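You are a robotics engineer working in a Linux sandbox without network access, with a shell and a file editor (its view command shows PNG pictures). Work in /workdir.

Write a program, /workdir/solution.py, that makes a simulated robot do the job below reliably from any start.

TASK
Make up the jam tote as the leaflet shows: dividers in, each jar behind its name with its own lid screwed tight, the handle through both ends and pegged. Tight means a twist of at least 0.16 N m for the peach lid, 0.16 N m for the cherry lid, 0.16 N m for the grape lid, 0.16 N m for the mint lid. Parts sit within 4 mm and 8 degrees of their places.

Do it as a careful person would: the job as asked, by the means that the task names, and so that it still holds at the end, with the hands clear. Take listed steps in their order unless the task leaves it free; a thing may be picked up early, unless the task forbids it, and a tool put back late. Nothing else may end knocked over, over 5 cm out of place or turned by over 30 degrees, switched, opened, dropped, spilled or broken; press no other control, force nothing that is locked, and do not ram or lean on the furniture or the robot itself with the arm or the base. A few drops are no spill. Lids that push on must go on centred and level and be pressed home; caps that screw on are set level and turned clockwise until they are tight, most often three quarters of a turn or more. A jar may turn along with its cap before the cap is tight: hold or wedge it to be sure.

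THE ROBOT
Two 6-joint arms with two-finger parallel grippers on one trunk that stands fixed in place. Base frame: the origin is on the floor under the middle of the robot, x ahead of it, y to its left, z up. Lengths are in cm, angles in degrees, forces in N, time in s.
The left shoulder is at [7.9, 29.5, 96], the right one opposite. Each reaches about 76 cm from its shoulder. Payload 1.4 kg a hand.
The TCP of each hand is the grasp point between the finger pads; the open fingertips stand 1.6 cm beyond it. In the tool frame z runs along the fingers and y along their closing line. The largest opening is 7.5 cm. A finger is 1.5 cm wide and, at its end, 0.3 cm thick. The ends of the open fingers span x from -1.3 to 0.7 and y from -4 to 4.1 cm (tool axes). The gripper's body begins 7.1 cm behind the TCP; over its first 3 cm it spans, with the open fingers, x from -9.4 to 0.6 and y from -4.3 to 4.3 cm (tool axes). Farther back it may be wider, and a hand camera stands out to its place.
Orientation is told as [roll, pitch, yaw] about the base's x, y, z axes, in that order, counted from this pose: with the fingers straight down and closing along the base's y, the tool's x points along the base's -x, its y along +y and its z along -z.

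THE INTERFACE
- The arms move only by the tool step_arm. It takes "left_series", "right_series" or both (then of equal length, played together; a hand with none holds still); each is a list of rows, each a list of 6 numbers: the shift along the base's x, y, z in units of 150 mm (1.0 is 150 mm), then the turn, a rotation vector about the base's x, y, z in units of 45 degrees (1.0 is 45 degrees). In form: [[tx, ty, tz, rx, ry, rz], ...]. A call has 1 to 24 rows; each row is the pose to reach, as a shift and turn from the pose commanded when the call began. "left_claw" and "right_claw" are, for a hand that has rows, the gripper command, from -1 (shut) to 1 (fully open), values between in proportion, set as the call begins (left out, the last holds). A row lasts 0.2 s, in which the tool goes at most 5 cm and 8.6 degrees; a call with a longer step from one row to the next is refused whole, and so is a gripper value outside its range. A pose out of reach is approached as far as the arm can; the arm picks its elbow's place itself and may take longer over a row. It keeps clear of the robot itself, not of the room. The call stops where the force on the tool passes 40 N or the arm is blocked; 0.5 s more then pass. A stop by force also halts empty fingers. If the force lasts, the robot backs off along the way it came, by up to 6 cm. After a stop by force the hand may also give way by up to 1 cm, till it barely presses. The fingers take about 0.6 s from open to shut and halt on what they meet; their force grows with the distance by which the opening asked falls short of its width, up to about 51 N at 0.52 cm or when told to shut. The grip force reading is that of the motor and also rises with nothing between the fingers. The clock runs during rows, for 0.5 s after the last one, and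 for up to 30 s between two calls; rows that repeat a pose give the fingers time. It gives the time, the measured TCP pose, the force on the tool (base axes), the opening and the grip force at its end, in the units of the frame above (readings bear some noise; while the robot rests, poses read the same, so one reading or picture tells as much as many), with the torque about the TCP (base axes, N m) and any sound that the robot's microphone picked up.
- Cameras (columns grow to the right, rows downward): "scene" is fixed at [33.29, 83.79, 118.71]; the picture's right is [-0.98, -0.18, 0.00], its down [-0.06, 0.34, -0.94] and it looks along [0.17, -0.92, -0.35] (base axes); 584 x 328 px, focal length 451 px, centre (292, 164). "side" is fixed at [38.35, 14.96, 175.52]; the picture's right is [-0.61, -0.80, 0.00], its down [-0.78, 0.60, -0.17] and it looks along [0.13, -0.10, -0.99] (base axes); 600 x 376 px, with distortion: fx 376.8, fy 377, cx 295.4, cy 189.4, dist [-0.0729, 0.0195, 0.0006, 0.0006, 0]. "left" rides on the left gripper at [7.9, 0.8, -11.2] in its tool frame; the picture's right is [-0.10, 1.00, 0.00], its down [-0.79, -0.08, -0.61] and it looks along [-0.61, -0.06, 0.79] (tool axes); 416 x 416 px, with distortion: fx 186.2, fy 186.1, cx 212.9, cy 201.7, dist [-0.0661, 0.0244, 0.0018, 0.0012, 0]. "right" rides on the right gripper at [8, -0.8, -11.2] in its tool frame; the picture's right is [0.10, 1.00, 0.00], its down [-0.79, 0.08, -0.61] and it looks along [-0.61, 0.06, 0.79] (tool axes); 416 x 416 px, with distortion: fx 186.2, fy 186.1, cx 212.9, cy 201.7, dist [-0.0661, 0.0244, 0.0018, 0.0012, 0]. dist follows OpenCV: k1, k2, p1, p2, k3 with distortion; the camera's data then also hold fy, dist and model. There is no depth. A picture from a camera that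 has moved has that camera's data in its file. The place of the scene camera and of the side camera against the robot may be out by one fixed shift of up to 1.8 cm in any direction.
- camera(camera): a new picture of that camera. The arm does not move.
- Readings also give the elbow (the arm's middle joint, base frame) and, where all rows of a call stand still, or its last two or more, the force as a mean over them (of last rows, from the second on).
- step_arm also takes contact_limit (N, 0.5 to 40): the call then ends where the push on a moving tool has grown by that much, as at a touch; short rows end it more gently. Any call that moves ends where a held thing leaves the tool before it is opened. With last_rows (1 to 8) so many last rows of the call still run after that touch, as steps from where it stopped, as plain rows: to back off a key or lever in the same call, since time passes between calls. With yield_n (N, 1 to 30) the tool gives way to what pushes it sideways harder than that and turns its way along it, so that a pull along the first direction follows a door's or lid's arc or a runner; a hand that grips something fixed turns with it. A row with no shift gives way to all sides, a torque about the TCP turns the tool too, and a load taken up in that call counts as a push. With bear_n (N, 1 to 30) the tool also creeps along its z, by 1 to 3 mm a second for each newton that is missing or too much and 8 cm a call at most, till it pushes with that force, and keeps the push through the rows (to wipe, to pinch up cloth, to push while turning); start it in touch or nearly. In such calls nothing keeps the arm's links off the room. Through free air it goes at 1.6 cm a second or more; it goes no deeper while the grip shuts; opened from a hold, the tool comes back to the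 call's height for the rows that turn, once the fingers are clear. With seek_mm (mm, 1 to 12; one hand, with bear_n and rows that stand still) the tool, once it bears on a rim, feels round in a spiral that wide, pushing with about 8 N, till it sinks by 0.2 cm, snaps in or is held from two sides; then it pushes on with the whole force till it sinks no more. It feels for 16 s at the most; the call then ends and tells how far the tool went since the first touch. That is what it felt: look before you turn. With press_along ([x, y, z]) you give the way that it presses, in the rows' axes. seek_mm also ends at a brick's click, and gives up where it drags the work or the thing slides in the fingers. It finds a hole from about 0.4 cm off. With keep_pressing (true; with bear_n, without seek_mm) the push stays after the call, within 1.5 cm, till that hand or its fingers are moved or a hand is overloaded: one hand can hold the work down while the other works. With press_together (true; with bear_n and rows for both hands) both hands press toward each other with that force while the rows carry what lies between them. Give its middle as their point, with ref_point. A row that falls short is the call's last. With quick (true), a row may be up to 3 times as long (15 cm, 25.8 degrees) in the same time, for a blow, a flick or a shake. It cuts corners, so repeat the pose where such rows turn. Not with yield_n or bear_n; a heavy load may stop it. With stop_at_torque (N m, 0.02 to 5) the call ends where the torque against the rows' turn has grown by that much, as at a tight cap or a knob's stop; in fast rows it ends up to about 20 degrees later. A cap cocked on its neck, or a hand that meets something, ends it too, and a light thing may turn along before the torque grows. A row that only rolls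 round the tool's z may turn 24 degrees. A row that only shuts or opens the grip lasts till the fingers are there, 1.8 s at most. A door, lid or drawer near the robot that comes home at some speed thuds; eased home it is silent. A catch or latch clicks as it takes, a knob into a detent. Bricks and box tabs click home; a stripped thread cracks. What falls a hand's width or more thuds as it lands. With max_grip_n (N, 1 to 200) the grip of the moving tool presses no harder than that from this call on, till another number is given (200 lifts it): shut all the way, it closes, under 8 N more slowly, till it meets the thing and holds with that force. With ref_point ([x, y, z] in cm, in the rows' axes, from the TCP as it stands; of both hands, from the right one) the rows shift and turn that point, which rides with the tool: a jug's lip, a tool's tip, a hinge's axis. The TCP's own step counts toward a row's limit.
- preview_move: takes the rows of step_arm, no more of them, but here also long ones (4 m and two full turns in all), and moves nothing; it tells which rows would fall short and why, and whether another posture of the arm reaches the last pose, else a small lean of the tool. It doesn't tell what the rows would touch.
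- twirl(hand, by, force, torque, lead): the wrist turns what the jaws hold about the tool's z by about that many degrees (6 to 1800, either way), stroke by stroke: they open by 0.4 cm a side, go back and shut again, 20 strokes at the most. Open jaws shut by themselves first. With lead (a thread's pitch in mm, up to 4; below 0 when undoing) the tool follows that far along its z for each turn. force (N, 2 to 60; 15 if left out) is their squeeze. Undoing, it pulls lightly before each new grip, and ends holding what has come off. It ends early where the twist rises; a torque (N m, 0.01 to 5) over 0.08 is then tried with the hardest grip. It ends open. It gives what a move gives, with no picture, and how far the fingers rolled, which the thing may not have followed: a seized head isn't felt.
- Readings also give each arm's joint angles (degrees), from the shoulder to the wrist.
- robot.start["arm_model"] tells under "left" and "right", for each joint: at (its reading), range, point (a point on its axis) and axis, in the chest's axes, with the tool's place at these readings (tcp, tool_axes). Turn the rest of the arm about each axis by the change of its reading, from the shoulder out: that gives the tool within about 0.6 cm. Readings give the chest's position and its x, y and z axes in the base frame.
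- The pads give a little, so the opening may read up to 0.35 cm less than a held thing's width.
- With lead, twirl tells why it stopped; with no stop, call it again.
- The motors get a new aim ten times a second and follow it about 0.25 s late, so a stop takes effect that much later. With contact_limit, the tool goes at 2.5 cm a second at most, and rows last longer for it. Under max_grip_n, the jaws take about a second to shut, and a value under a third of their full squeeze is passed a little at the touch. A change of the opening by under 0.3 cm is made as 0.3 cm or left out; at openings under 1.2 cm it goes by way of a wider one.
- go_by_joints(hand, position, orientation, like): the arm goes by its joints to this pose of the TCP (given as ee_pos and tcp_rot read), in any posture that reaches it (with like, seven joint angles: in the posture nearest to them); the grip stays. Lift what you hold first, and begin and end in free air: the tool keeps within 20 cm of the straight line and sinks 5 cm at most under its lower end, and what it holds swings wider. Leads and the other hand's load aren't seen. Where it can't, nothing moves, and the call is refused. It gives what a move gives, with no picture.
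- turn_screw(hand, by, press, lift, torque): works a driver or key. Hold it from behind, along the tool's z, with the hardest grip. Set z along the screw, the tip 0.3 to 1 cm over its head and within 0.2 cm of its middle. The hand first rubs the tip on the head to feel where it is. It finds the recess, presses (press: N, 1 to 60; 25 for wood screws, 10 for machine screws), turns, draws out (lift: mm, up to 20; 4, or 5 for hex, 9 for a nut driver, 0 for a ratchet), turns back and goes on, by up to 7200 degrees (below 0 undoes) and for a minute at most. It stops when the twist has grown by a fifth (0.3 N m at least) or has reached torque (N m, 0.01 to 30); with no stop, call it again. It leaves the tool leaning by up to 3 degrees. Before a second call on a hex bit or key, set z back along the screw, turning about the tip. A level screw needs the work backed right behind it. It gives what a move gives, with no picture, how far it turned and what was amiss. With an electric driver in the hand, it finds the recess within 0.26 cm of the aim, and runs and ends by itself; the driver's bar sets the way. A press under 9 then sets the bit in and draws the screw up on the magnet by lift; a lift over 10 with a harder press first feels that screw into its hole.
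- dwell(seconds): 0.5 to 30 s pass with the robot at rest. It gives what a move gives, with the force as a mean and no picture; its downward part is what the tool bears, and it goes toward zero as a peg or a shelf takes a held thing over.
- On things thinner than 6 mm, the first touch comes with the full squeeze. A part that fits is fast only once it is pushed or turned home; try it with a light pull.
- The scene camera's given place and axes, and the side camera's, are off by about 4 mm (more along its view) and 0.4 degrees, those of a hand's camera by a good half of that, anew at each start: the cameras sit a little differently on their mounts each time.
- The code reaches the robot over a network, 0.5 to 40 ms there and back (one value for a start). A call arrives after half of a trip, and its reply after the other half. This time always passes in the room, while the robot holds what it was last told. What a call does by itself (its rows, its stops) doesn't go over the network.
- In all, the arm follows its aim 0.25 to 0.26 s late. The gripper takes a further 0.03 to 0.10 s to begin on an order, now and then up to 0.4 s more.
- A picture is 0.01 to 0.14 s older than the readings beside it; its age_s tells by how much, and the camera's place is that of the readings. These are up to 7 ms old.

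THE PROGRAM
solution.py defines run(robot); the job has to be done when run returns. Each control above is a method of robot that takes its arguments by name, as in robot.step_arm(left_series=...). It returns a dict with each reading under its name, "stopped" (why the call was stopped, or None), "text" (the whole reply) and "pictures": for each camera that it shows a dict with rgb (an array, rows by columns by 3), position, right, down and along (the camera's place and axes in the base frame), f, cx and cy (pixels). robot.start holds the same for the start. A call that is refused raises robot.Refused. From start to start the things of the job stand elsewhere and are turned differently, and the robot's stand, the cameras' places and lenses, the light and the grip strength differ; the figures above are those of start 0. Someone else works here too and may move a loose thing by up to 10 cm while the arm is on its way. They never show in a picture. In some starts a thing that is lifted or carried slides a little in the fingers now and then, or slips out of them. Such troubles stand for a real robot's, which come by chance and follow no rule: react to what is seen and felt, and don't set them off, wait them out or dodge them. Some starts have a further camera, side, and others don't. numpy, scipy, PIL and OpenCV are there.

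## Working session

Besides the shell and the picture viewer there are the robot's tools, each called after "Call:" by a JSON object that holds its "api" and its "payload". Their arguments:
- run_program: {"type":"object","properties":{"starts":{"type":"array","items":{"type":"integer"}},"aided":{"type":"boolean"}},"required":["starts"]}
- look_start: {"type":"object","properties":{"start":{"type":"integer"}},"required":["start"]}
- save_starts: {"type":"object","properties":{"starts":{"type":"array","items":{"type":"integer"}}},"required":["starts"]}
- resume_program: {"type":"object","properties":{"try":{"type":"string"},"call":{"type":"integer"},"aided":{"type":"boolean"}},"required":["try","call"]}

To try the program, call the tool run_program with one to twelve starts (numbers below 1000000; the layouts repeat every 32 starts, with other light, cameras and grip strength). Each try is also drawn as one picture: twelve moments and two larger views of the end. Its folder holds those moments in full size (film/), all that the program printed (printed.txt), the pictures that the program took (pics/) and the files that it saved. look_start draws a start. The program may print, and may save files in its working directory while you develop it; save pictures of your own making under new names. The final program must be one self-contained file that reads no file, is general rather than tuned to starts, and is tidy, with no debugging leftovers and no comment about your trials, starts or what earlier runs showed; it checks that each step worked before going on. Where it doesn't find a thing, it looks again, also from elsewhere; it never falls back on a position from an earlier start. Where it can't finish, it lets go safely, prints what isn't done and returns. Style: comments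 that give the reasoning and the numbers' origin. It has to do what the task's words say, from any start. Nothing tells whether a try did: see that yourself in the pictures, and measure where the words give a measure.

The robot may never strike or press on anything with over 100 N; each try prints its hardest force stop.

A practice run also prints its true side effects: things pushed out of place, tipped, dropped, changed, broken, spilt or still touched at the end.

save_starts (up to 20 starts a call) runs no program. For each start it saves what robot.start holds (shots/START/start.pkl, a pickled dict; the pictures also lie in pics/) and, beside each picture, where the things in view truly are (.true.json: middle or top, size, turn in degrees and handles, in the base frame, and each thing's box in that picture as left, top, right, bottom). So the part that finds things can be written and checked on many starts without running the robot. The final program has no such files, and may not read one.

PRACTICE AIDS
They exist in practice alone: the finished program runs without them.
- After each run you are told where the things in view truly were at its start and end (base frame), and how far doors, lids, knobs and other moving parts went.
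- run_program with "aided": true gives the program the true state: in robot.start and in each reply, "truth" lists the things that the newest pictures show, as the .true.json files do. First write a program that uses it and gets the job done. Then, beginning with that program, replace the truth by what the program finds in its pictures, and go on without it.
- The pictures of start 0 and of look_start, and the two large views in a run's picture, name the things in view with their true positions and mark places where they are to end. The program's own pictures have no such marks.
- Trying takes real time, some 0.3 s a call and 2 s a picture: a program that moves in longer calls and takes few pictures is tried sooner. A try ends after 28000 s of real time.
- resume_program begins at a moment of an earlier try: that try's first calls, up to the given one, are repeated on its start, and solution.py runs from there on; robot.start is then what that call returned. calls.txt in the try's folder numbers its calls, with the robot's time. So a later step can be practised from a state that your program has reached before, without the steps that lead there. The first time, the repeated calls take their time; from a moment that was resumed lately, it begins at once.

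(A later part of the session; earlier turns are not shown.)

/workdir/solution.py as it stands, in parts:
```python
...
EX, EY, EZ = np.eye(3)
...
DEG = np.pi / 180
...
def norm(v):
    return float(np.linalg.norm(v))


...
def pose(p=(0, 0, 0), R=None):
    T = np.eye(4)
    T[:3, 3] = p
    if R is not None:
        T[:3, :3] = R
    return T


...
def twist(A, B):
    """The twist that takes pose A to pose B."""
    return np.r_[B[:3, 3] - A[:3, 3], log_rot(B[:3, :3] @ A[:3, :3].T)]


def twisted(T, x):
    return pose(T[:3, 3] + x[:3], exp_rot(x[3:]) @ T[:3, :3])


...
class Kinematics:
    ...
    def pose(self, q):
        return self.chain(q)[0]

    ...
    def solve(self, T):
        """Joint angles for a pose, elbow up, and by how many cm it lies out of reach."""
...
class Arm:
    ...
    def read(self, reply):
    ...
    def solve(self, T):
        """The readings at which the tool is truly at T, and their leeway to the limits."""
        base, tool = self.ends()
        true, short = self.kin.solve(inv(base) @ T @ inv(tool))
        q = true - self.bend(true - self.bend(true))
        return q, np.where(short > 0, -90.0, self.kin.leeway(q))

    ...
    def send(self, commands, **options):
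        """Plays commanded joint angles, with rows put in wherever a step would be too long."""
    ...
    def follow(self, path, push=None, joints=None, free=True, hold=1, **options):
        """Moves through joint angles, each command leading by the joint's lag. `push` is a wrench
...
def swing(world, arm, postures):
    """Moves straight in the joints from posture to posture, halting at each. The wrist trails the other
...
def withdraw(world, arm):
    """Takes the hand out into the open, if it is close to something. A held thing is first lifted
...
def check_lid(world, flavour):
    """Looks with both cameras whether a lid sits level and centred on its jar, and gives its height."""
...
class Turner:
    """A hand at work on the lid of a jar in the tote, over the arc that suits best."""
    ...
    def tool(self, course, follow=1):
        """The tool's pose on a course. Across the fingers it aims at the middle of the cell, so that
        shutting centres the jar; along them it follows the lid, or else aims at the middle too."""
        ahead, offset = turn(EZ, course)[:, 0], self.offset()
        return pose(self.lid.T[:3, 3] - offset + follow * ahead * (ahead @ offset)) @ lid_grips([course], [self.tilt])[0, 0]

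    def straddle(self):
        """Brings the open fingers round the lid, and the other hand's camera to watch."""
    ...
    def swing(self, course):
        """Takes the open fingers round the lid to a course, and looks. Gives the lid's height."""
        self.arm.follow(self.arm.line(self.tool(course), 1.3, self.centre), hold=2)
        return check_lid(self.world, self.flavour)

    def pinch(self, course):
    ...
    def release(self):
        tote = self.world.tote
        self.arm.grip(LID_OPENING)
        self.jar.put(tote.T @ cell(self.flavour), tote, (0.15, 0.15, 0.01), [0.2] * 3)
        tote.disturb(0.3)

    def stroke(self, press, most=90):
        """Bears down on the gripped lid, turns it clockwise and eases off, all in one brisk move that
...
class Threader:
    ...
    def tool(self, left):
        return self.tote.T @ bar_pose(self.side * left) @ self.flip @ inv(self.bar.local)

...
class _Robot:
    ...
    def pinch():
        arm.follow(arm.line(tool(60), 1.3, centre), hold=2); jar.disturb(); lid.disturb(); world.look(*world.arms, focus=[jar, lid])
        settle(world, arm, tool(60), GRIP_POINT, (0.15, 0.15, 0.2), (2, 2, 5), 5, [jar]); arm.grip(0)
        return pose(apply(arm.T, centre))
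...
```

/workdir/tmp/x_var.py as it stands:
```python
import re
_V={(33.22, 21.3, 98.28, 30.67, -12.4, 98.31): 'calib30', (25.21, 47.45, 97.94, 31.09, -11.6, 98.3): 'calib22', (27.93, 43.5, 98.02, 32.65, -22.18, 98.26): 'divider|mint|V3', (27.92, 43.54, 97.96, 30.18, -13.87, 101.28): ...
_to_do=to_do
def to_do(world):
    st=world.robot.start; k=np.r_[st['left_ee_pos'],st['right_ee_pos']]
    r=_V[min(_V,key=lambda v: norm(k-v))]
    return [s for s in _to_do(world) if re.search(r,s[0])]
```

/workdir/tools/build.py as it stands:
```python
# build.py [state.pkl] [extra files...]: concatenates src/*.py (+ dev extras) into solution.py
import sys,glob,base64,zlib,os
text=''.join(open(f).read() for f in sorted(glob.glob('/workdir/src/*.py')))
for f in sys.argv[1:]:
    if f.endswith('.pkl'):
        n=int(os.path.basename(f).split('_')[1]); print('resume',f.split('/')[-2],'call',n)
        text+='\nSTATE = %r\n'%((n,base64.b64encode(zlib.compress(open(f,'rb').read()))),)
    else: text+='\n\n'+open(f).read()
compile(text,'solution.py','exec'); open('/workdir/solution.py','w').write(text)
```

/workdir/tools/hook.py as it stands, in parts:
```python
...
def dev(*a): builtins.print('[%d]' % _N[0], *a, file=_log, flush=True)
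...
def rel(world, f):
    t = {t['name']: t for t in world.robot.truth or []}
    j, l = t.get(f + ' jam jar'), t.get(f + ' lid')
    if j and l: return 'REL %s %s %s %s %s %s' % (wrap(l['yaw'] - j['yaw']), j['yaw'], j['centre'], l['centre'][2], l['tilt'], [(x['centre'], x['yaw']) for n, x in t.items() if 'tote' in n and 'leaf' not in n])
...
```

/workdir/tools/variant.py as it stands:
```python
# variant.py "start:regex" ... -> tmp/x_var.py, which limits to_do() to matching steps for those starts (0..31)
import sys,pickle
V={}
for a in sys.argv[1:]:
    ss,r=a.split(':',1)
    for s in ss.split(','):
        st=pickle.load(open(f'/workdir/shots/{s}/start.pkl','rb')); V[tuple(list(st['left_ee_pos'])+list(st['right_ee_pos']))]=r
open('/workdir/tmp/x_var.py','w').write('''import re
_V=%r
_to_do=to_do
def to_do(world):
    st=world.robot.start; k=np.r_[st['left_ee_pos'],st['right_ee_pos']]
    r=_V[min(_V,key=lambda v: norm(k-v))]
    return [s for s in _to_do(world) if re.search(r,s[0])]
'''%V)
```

```bash
cd /workdir && cat src/85_handling.py
```

```text
# ---------------------------------------------------------------- gripping and setting in

GRIP_POINT = np.array([0.05, 0, 0.9])  # on the pads, near enough to the tips for low things
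ROUND, TILTS = np.arange(-180, 180, 5.0), np.arange(15, 65, 5)
SHOULDER = np.arange(6) == 1
# For a small correction joints back off and come again. The three pitch joints do so together, as
# for a pull along the arm, which makes the errors of their aims cancel.
BACK_OFF = np.array([0.6, -1.1, 2.2, -1.1, 1.3, 1.5])
JOINT_SETS = np.array(list(itertools.product((False, True), repeat=4)))[:, [0, 1, 1, 1, 2, 3]]


def grips_at(point, yaws, tilts):
    """Tool poses in a thing's frame that pinch it at a point: one row per tilt, one column per yaw."""
    R = aimed(np.asarray(yaws, float)[None], np.asarray(tilts, float)[:, None])
    return poses(np.asarray(point) - R @ GRIP_POINT, R)


def rate(world, arm, T, gap, skip, rise=3.0, strict=True):
    """The merit of tool poses: room for the fingers, open by a gap and 1 cm less, and for the hand,
    there and `rise` higher, and for the joints. Poses that will not do get -inf."""
    stack = T.reshape(-1, 4, 4)
    q, leeway = arm.solve(stack)
    above, leeway_above = arm.solve(pose((0, 0, rise)) @ stack)
    leeway = np.minimum(leeway, leeway_above)
    merit = (0.5 * np.log(np.clip(leeway, 1, 25) / 25) + 0.4 - 0.001 * np.abs(q[:, 4:]).sum(1)
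             - 0.01 * np.maximum(np.abs(q[:, 4]) - 60, 0) + np.log(np.clip(q[:, 2], 20, 65) / 65)
             - 0.04 * np.maximum(45 - q[:, 2], 0))  # a stretched arm is soft and sticks
    merit[leeway < (5 if strict else 1)] = -np.inf
    fingers = hand_balls(gap)[:-len(BODY_BALLS)]
    if gap > 3.6:  # then a post may stand between them
        fingers = np.vstack([fingers, hand_balls(gap - 1)[:-len(BODY_BALLS):2]])
    for balls, least, enough, weight in ((BODY_BALLS, 0.3, 2.2, 0.8), (fingers, 0.03, 0.8, 0.7)):
        k = np.flatnonzero(merit > -np.inf)
        if len(k):
            room = np.minimum(*(clearance(world, arm, p[k], balls, skip, [], enough) for p in (q, above)))
            gain = weight * np.log(np.maximum(room + 0.15, 0.01) / (enough + 0.15)) + 1
            merit[k] += np.where(room > (least if strict else -0.15), gain, -np.inf)
    return merit.reshape(T.shape[:-2])


def reachable(grips, T, opening):
    """Tool poses for grips on a thing at T, raised by up to 5 mm where the fingertips would meet the board."""
    tools, tips = T @ grips, hand_balls(opening)
    lowest = tools[..., 2, 3] + (tools[..., 2, :3] @ tips[tips[:, 2] > 0.5, :3].T).min(-1)
    tools[..., 2, 3] += np.clip(0.2 - lowest, 0, 0.5)
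    return tools


def choose_grip(world, thing, T, grips, opening, there, strict=True):
    """The merit, arm and grip that do best both for a thing at T and where it is to go. `there` holds
    each arm's merit for the latter, one for each row of grips. The hand's camera should see the thing."""
    best, points, scene = (-np.inf, None, None), outline(thing.shape, T), world.shapes([thing])
    for arm, later in there.items():
        rows = np.flatnonzero(later > -np.inf)
        if not len(rows):
            continue
        tools = reachable(grips[rows], T, opening)
        here = rate(world, arm, tools, opening, [thing], strict=strict)
        merit, tools = (here + later[rows, None] + np.minimum(here, later[rows, None])).ravel(), tools.reshape(-1, 4, 4)
        for _, R in filter(lambda failed: failed[0] is arm, thing.shunned):
            merit -= 1.5 * np.exp(4 * ((tools[:, :3, :3] * R).sum((1, 2)) - 3))  # fades within 30 degrees
        order = np.argsort(-merit)[:(merit > max(merit.max() - 2, best[0])).sum()]
        for i in order[::len(order) // 16 + 1]:
            value = merit[i] + np.log(min(in_view(arm, tools[i], points, scene, opening) + 0.08, 0.7) / 0.7)
            if value > best[0]:
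                best = value, arm, inv(T) @ tools[i]
    return best


def settle(world, arm, goal, point, cm, degrees, tries=4, skip=()):
    """Brings a point of the tool to where the goal pose has it, within tolerances along and about
    the world's axes. Joints stick, so those that help back off and come again."""
    weights, shift = 1 / np.r_[cm, np.multiply(degrees, DEG)], pose(point)
    balls, short = own_balls(arm), np.zeros((2, 6))  # by how much each joint falls short, from either side
    for attempt in range(tries + 1):
        T = arm.T
        miss = weights * twist(T @ shift, goal @ shift)
        if norm(miss) < 1 + 0.15 * attempt or attempt == tries:
            return norm(miss) < 1.8
        J = arm.jacobian(arm.q)
        J = weights[:, None] * np.vstack([J[:3] + np.cross(J[3:].T, T[:3, :3] @ point).T, J[3:]])
        # The pitch joints stay put only if they last moved together.
        sets = JOINT_SETS[1:] if abs(arm.way[1:4] @ np.sign(BACK_OFF[1:4])) == 3 else JOINT_SETS[JOINT_SETS[:, 1]]
        parts = J * sets[:, None]
        steps = (np.linalg.pinv(parts) @ miss) * sets
        left = ((miss - steps @ J.T) ** 2).sum(1) + 0.6 * (parts @ arm.noise(arm.q) * parts).sum((1, 2))
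        joints, step = sets[left.argmin()], steps[left.argmin()]
        aim = arm.q + step
        # Each comes from the side that has room, by choice from the side that it came from before.
        ways = np.unique((2.0 * JOINT_SETS - 1) * joints, axis=0)
        backs = np.vstack([k * (ways * BACK_OFF - 0.3 * SHOULDER * joints) for k in (1, 0.5)])
        room = clearance(world, arm, np.vstack([aim, aim + backs]), balls, skip, reach=1.0)
        merit = (5 * np.minimum(room[1:] - min(room[0], 0.4), 0) + 0.3 * (np.arange(len(backs)) < len(ways))
                 - 0.02 * (np.sign(backs) * (arm.way + 2 * np.sign(step) * (np.abs(step) > 1))).sum(1))
        back = backs[merit.argmax()] * (merit.max() > -0.3)
        arm.follow([aim + back], joints=joints, hold=2)
        side = (arm.q > aim).astype(int), np.arange(6)
        arm.follow(aim + short[side] + np.outer((0.45, 0.12, 0), arm.q - aim), joints=joints, hold=2)
        short[side] = np.clip(short[side] + 0.35 * (aim - arm.q) * joints, -0.5, 0.5)


def approach(world, arm, T, gap=None):
    """Goes to the open place before a tool pose, with the other arm out of the way."""
    if gap is not None and not np.isclose(arm.gap, gap, atol=0.3):
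        withdraw(world, arm)
        arm.grip(gap)
    balls = own_balls(arm)
    before = standoff(world, arm, T, balls, others=[])
    ends = arm.solve(np.array([before, T]))[0]
    if (clearances(world, arm, ends, balls) < clearances(world, arm, ends, balls, others=[])).any():
        park(world, arm.other)
    try:
        travel(world, arm, before)
    except NoWay:
        park(world, arm.other)
        travel(world, arm, before)


def seen(thing, least=0.4):
    return thing.support[0] > least and thing.support[1] >= 12


def absent(thing):
    """Whether the last pictures had the thing's place in view and did not show it there."""
    return thing.support[0] < 0.3 and thing.support[1] >= 20


def confirm(world, arm, thing):
    """Looks whether a loose thing is still where it was. If it does not show, it is searched for, and
    the answer is False, since the hands may have gone elsewhere. A thing that has moved is a trouble."""
    before = thing.T
    thing.disturb(1.0)
    thing.astray = not (world.look(arm, focus=[thing]) and seen(thing))
    showed = not thing.astray
    require(world, thing)
    moved = twist(before, thing.T)
    if norm(moved[:3]) > 1.0 or norm(moved[3:]) > 10 * DEG:
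        raise Trouble(f"the {thing.name} was moved")
    return showed


def descend(arm, T):
    """Goes straight to a pose close to things, in steps of at most 3 cm, on which the soft arm presses
    with no more than some newtons. If the hand is held up, it steps back."""
    start = arm.T
    way = twist(start, T)
    for share in np.linspace(0, 1, int(norm(way[:3]) / 3) + 2)[1:]:
        before, aim = arm.T, twisted(start, share * way)
        for _ in range(2):  # a stretched arm may miss by as much in free air, but hardly twice
            arm.follow(arm.line(aim, 0.8), hold=2)
            if norm(twist(arm.T, aim)[:3]) < 0.9:
                break
        else:
            arm.follow(arm.line(before, 0.8), free=False)
            raise Trouble(f"the {arm.side} hand met something")


def dip(arm, point, drop):
    """Lowers a point of the tool by the shoulder alone, since joints that start again stray sideways."""
    arm.follow([arm.q + SHOULDER * dip_shift(arm, point, drop)[1]], joints=SHOULDER, free=False, hold=2)


def dip_shift(arm, point, drop):
    """How a point of the tool moves when the shoulder alone lowers it by `drop`, and by what angle."""
    J = arm.jacobian(arm.q)[:, 1]
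    way = J[:3] + np.cross(J[3:], arm.T[:3, :3] @ point)
    return way * drop / -way[2], drop / -way[2]


def pick(world, arm, thing, grip, opening, width):
    """Takes a thing with a grip given in its frame, and lifts it clear."""
    approach(world, arm, thing.T @ grip, opening)
    if not confirm(world, arm, thing):
        approach(world, arm, thing.T @ grip, opening)
        world.look(arm, focus=[thing])
    thing.shunned.append((arm, (thing.T @ grip)[:3, :3]))
    descend(arm, shifted(thing.T @ grip, (0, 0, 0.15)))
    world.look(arm, focus=[thing])
    cm = 0.15 if thing.shape is PEG or thing.shape is BAR else 0.22
    if absent(thing) or not settle(world, arm, thing.T @ grip, GRIP_POINT, (cm, cm, 0.15), [2.5] * 3, 6):
        raise Trouble(f"the fingers do not get round the {thing.name}")
    if apply(thing.T, thing.solid.points)[:, 2].max() < 0.8:  # for a flat thing the tips rest on the board
        dip(arm, GRIP_POINT, 0.6)
    arm.grip(0, rows=7)
    if abs(arm.gap - (width - 0.08)) > min(0.42, 0.5 * width):
        arm.grip(opening)
        raise Trouble(f"the fingers missed the {thing.name}")
    thing.shunned.pop()
    take_over(arm, thing, inv(grip))
    withdraw(world, arm)


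def take(world, thing, grips, width, goal_merit):
    """Gets a thing into a hand, unless it is in one already, and gives that arm. goal_merit(arm) rates
    each row of grips for where the thing is to go. If no grip suits both places, it is moved first."""
    if thing.parent in world.arms:
        return thing.parent
    require(world, thing)
    opening = min(width + 1.8, WIDEST) if thing.shape is not BAR else BAR_OPENING
    there = {arm: goal_merit(arm) for arm in world.arms}
    anywhere = {arm: np.zeros(len(grips)) for arm in world.arms}
    for later, strict in ((there, True), (anywhere, True), (there, False), (anywhere, False)):
        _, arm, grip = choose_grip(world, thing, thing.T, grips, opening, later, strict)
        if arm is not None:
            break
    else:
        raise Trouble(f"the {thing.name} is out of reach")
    pick(world, arm, thing, grip, opening, width)
    if later is anywhere:
        put_down(world, arm, wish=lambda T: choose_grip(world, thing, T, grips, opening, there)[0])
        raise Trouble(f"the {thing.name} had to be moved first")
    return arm


def take_over(arm, thing, planned):
    """The pads centre the thing between them; along them it stays where it was."""
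    local = inv(arm.T) @ thing.T
    point = apply(inv(planned), GRIP_POINT)
    local[1, 3] -= apply(local, point)[1]
    arm.held, arm.pinch, thing.rest, thing.handled = thing, arm.gap, thing.T, True
    arm.lags.fade("payload", 0)
    arm.lags["payload"][:] = thing.weight
    thing.put(arm.T @ local, arm, [0.15] * 3, [2.5] * 3)


def let_go(arm, gap, parent):
    thing, T = arm.held, arm.held.T
    arm.grip(gap)
    arm.held = None
    thing.put(T, parent, [0.15] * 3, [2] * 3)


def free_spots(world, thing, R, x=(-13, 10), y=pm(23), z=0.0, count=1500):
    """Random poses, turned about the vertical from axes R, in which a thing rests at a height, clear of
    all else and away from the leaflet and the cloth."""
    spots = poses(np.c_[RNG.uniform(*x, count), RNG.uniform(*y, count), np.full(count, z)],
                  turns(2, RNG.uniform(0, 360, count))) @ resting(thing, R)
    points = thing.solid.points[::len(thing.solid.points) // 50 + 1]
    points = (points @ spots[:, :3, :3].transpose(0, 2, 1) + spots[:, None, :3, 3]).reshape(-1, 3) * (1, 1, 0) + (z + 0.7) * EZ
    free = (points[:, 0] < 15.5) & (np.abs(points[:, 1]) < 26)
    for shape, T, room in [(BOARD, np.eye(4), 0.65)] + [(t.solid, t.T, 1.5) for t in world.known if t is not thing]:
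        free &= shape.distance(apply(inv(T), points), np.full(len(points), 2)) > room
    return spots[free.reshape(count, -1).all(1)]


def put_down(world, arm, spots=None, wish=lambda T: 0):
    """Sets the held thing on the best of some spots, which wish(T) helps to rate. Without spots it goes
    on the board the way up it was."""
    thing, gap = arm.held, min(arm.gap + 1.2, WIDEST)
    if spots is None:
        R = thing.rest[:3, :3]
        spots = free_spots(world, thing, align(R[:, 2], EZ) @ R if R[2, 2] > 0.7 else R)
    merit = rate(world, arm, pose(0.2 * EZ) @ spots @ inv(thing.local), gap, [], strict=False)
    order = np.argsort(-merit)[:(merit > merit.max(initial=-np.inf) - 2.5).sum()]
    if not len(order):
        raise Trouble(f"no free spot for the {thing.name}")
    spot = spots[max(order[::len(order) // 40 + 1], key=lambda i: merit[i] + max(wish(spots[i]), -50))]
    approach(world, arm, spot @ inv(thing.local))
    thing.disturb()
    world.look(arm, focus=[thing])
    descend(arm, shifted(spot, 0.4 * EZ) @ inv(thing.local))
    world.look(arm, focus=[thing])
    press_home(arm, spot)
    let_go(arm, gap, None)
    thing.put(thing.T, None, [0.3] * 3, [3] * 3)
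    withdraw(world, arm)
    thing.put(spot)
    thing.astray = not (world.look(arm, focus=[thing]) and seen(thing))


def set_up(world, thing, grips, width, spots):
    """Moves a fallen thing to one of some spots, from which it can be taken as its job needs."""
    some = spots[::len(spots) // 100 + 1, None]
    arm = take(world, thing, grips, width,
               lambda arm: rate(world, arm, some @ grips[:, 0], width + 1.2, [thing]).max(0, initial=-np.inf))
    put_down(world, arm, spots)


def watch(world, arm, places, points):
    """Puts the other arm's camera where it sees the points while this arm's tool is at the first
    of some poses, and where it is clear of all of them. If there is no such place, that arm is parked."""
    scene = world.shapes([arm.held]) + ([(arm.held.shape, places[0] @ arm.held.local)] if arm.held else [])
    try:
        view = viewpoint(world, arm.other, points, arm.solve(np.array(places))[0], given=scene)
        if norm(twist(arm.other.T, view)) > 0.1:
            travel(world, arm.other, view)
    except NoWay:
        park(world, arm.other)


def check_hold(world, arm, host, both=True):
    """Looks at the held thing and at where it goes, with both cameras or the arm's own."""
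    thing, tote, before = arm.held, world.tote, world.tote.T
    thing.disturb(0.7)
    if not world.look(*[arm, arm.other][:1 + both], focus=[*dict.fromkeys([tote, host]), thing]):
        raise Trouble("the pictures do not fit")
    if tote.astray or tote.support[0] < 0.4 and tote.support[1] > 40 or norm(twist(before, tote.T)[:3]) > 1.5:
        raise Trouble("the tote was moved")
    if both and not seen(thing, 0.3):
        raise Trouble(f"the {thing.name} does not show in the hand")


def feel(arm, T, radius):
    """Lifts the held thing off a rim and skims it over the seat, in a spiral about tool pose T, so
    that it drops in where it fits. The two turns lie closer together than a seat's play of 2 mm."""
    u = np.r_[0, 0, np.sqrt(np.arange(17) / 16)]
    shifts = radius * np.r_[u, 0.5, 0][:, None] * turns(2, 720 * np.r_[u, 1, 1])[..., 0]
    shifts[:3, 2] = 0.6, 0.6, 0.3
    push = np.outer(np.r_[0, 0, np.linspace(0, 1.2, len(shifts) - 2)], (0, 0, -1, 0, 0, 0))
    arm.follow(arm.solve(poses(T[:3, 3] + shifts, T[:3, :3]))[0], push=push, free=False)


def set_in(world, arm, goal, host, depth, cm, degrees, hover=0.4):
    """Lowers the held thing into a seat `depth` deep, at pose `goal` in the frame of `host`."""
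    thing = arm.held
    tool = lambda up: shifted(host.T @ goal, (0, 0, up)) @ inv(thing.local)
    entered = lambda: apply(inv(host.T @ goal), thing.T[:3, 3])[2] < depth - 0.33
    for attempt in range(4):
        descend(arm, tool(depth + hover + 0.2))
        for _ in range(2):
            check_hold(world, arm, host)
            point, before = thing.local[:3, 3], arm.q
            aim = shifted(tool(depth), -dip_shift(arm, point, hover)[0] * (1, 1, 0) + hover * EZ)
            settle(world, arm, aim, point, cm, degrees, 3 + attempt)
            if np.abs(arm.q - before).max() < 3:
                break
        drop = min(twist(tool(depth), arm.T)[2] + 0.65, 1.6)
        dip(arm, point, drop)
        dev('dipped', twist(host.T @ goal, thing.T) * _TW, depth)
        for radius in (0.2, 0.3):
            if not entered():
                feel(arm, tool(depth - 0.35), radius)
                dev('felt', twist(host.T @ goal, thing.T) * _TW, depth)
        host.disturb(0.4)
        if entered():
            return
    raise Trouble(f"the {thing.name} does not go in")


def press_home(arm, T, force=3.0):
    """Lowers the held thing the rest of the way to pose T. True if it gets there."""
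    thing = arm.held
    for extra in (0, 0.2, 0.5):
        aim = shifted(T, -extra * EZ) @ inv(thing.local)
        arm.follow(arm.line(aim, 0.6), push=np.r_[0, 0, -force * (extra > 0), 0, 0, 0], free=False, hold=2)
        if twist(T, thing.T)[2] < 0.12:
            break
    return twist(T, thing.T)[2] < 0.3


def sits(world, arm, host, goal):
    """Looks whether the held thing is in its seat, so that it will not fall when it is let go."""
    check_hold(world, arm, host)
    miss = twist(host.T @ goal, arm.held.T)[:3]
    dev('sits', miss)
    return np.hypot(*miss[:2]) < 0.3 and miss[2] < 0.3


def best_turn(world, arm, goal, yaws, gap, rise):
    """The turn about its own z in which the held thing is best set down at a goal."""
    options = poses(np.zeros(3), turns(2, np.asarray(yaws, float)))
    merit = rate(world, arm, goal @ options @ inv(arm.held.local), gap, [], rise, False)
    if merit.max() == -np.inf:
        name = arm.held.name
        put_down(world, arm)
        raise Trouble(f"the {name} has to be taken another way")
    return options[merit.argmax()]


def place(world, thing, grips, width, host, goal, yaws, depth, cm, degrees, home=None):
    """Takes a thing, sets it into its seat in a host at any of some turns, lets go and looks at it.
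    `home` is a point in the tote's frame to steer to once it has entered. Gives the arm."""
    release, rise = width + 0.8, min(depth + 0.6, 3)
    arm = take(world, thing, grips, width,
               lambda arm: rate(world, arm, host.T @ goal @ grips, release, [thing], rise).max(1))
    goal = goal @ best_turn(world, arm, host.T @ goal, yaws, release, rise)
    over = shifted(host.T @ goal, (0, 0, depth + 0.6))
    tool = over @ inv(thing.local)
    approach(world, arm, tool)
    check_hold(world, arm, host, both=False)
    watch(world, arm, [tool, arm.T, shifted(tool, -depth * EZ)],
          np.vstack([outline(thing.shape, over), outline(host.shape, host.T, over[:3, 3], 4.5)]))
    for attempt in range(2):
        set_in(world, arm, goal, host, depth, cm, degrees)
        end = host.T @ goal
        if home is not None:
            end[:2, 3] = apply(world.tote.T, home)[:2]
        if press_home(arm, end) and (home is None or sits(world, arm, host, goal)):
            break
    else:
        raise Trouble(f"the {thing.name} does not go home")
    let_go(arm, release, host)
    for moved in {host, world.tote}:
        moved.disturb(0.7)
    return arm
```

```bash
cd /workdir
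cat > tmp/x_lid3.py <<'EOF'
def _pulse(self, shares, presses):
    arm, before = self.arm, self.arm.T
    way = twist(before @ pose(self.centre), self.tool(max(self.end, self.start - 28), 0) @ pose(self.centre))
    q = arm.solve(np.array([twisted(before @ pose(self.centre), u * way) @ pose(-self.centre) for u in shares]))[0]
    down = -np.outer(presses, EZ); push = np.c_[down, np.cross(arm.pose(q)[:, :3, :3] @ self.centre, down) / 100]
    t0 = arm.reply['clock']; F = []
    arm.follow(q, push=push, quick=True, hold=1)
    return round(-twist(before, arm.T)[5] / DEG), round(arm.reply['clock'] - t0, 1), [], (arm.reply['stopped'] or '')[:60]
def screw_lid(world, flavour):
    t = Turner(world, flavour); t.straddle(); lid = t.lid; check_lid(world, flavour)
    dev('X0', flavour, t.arm.side, t.tilt, t.start, t.end, rel(world, flavour))
    while lid.turned < 280:
        t.pinch(t.start); lid.turned += t.stroke(8 if lid.turned < 45 else 14); t.release(); t.swing(t.start)
        dev('X run', round(lid.turned), rel(world, flavour))
    v = _variant(world)[-2:]
    S, P = dict(VA=((.02, .08, .35, .85, 1, 1), (0, .5, 1, 1, .5, 0)), VB=((.02, .15, .65, 1, 1), (0, .5, 1, .5, 0)),
                VC=((.02, .2, .5, .8, 1, 1), (0, .5, 1, 1, .5, 0)))[v]
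    for press in (27, 27, 27, 27, 30, 30):
        t.pinch(t.start)
        r = _pulse(t, S, press * np.array(P)); r = (v, *r)
        t.release(); t.swing(t.start)
        dev('X', press, *r, rel(world, flavour))
    lid.tight = True
    withdraw(world, t.arm)
def _variant(world):
    st = world.robot.start; k = np.r_[st['left_ee_pos'], st['right_ee_pos']]
    return _V[min(_V, key=lambda v: norm(k - v))]
EOF
python3 tools/variant.py "1,2:divider|mint|VA" "4,6:divider|mint|VB" "7,8:divider|mint|VC" "5:divider|peach|VA" "11:divider|peach|VB" "18:divider|mint|VA" && python3 tools/build.py tools/hook.py tmp/x_var.py tmp/x_lid3.py && python3 -c "import ast;ast.parse(open('solution.py').read())" && cat tmp/x_var.py | cut -c1-200 | tail -8
```

```text
import re
_V={(27.93, 43.5, 98.02, 32.65, -22.18, 98.26): 'divider|mint|VA', (27.92, 43.54, 97.96, 30.18, -13.87, 101.28): 'divider|mint|VA', (28.07, 43.57, 98.12, 30.25, -14.07, 101.91): 'divider|mint|VB', (28
_to_do=to_do
def to_do(world):
    st=world.robot.start; k=np.r_[st['left_ee_pos'],st['right_ee_pos']]
    r=_V[min(_V,key=lambda v: norm(k-v))]
    return [s for s in _to_do(world) if re.search(r,s[0])]
```

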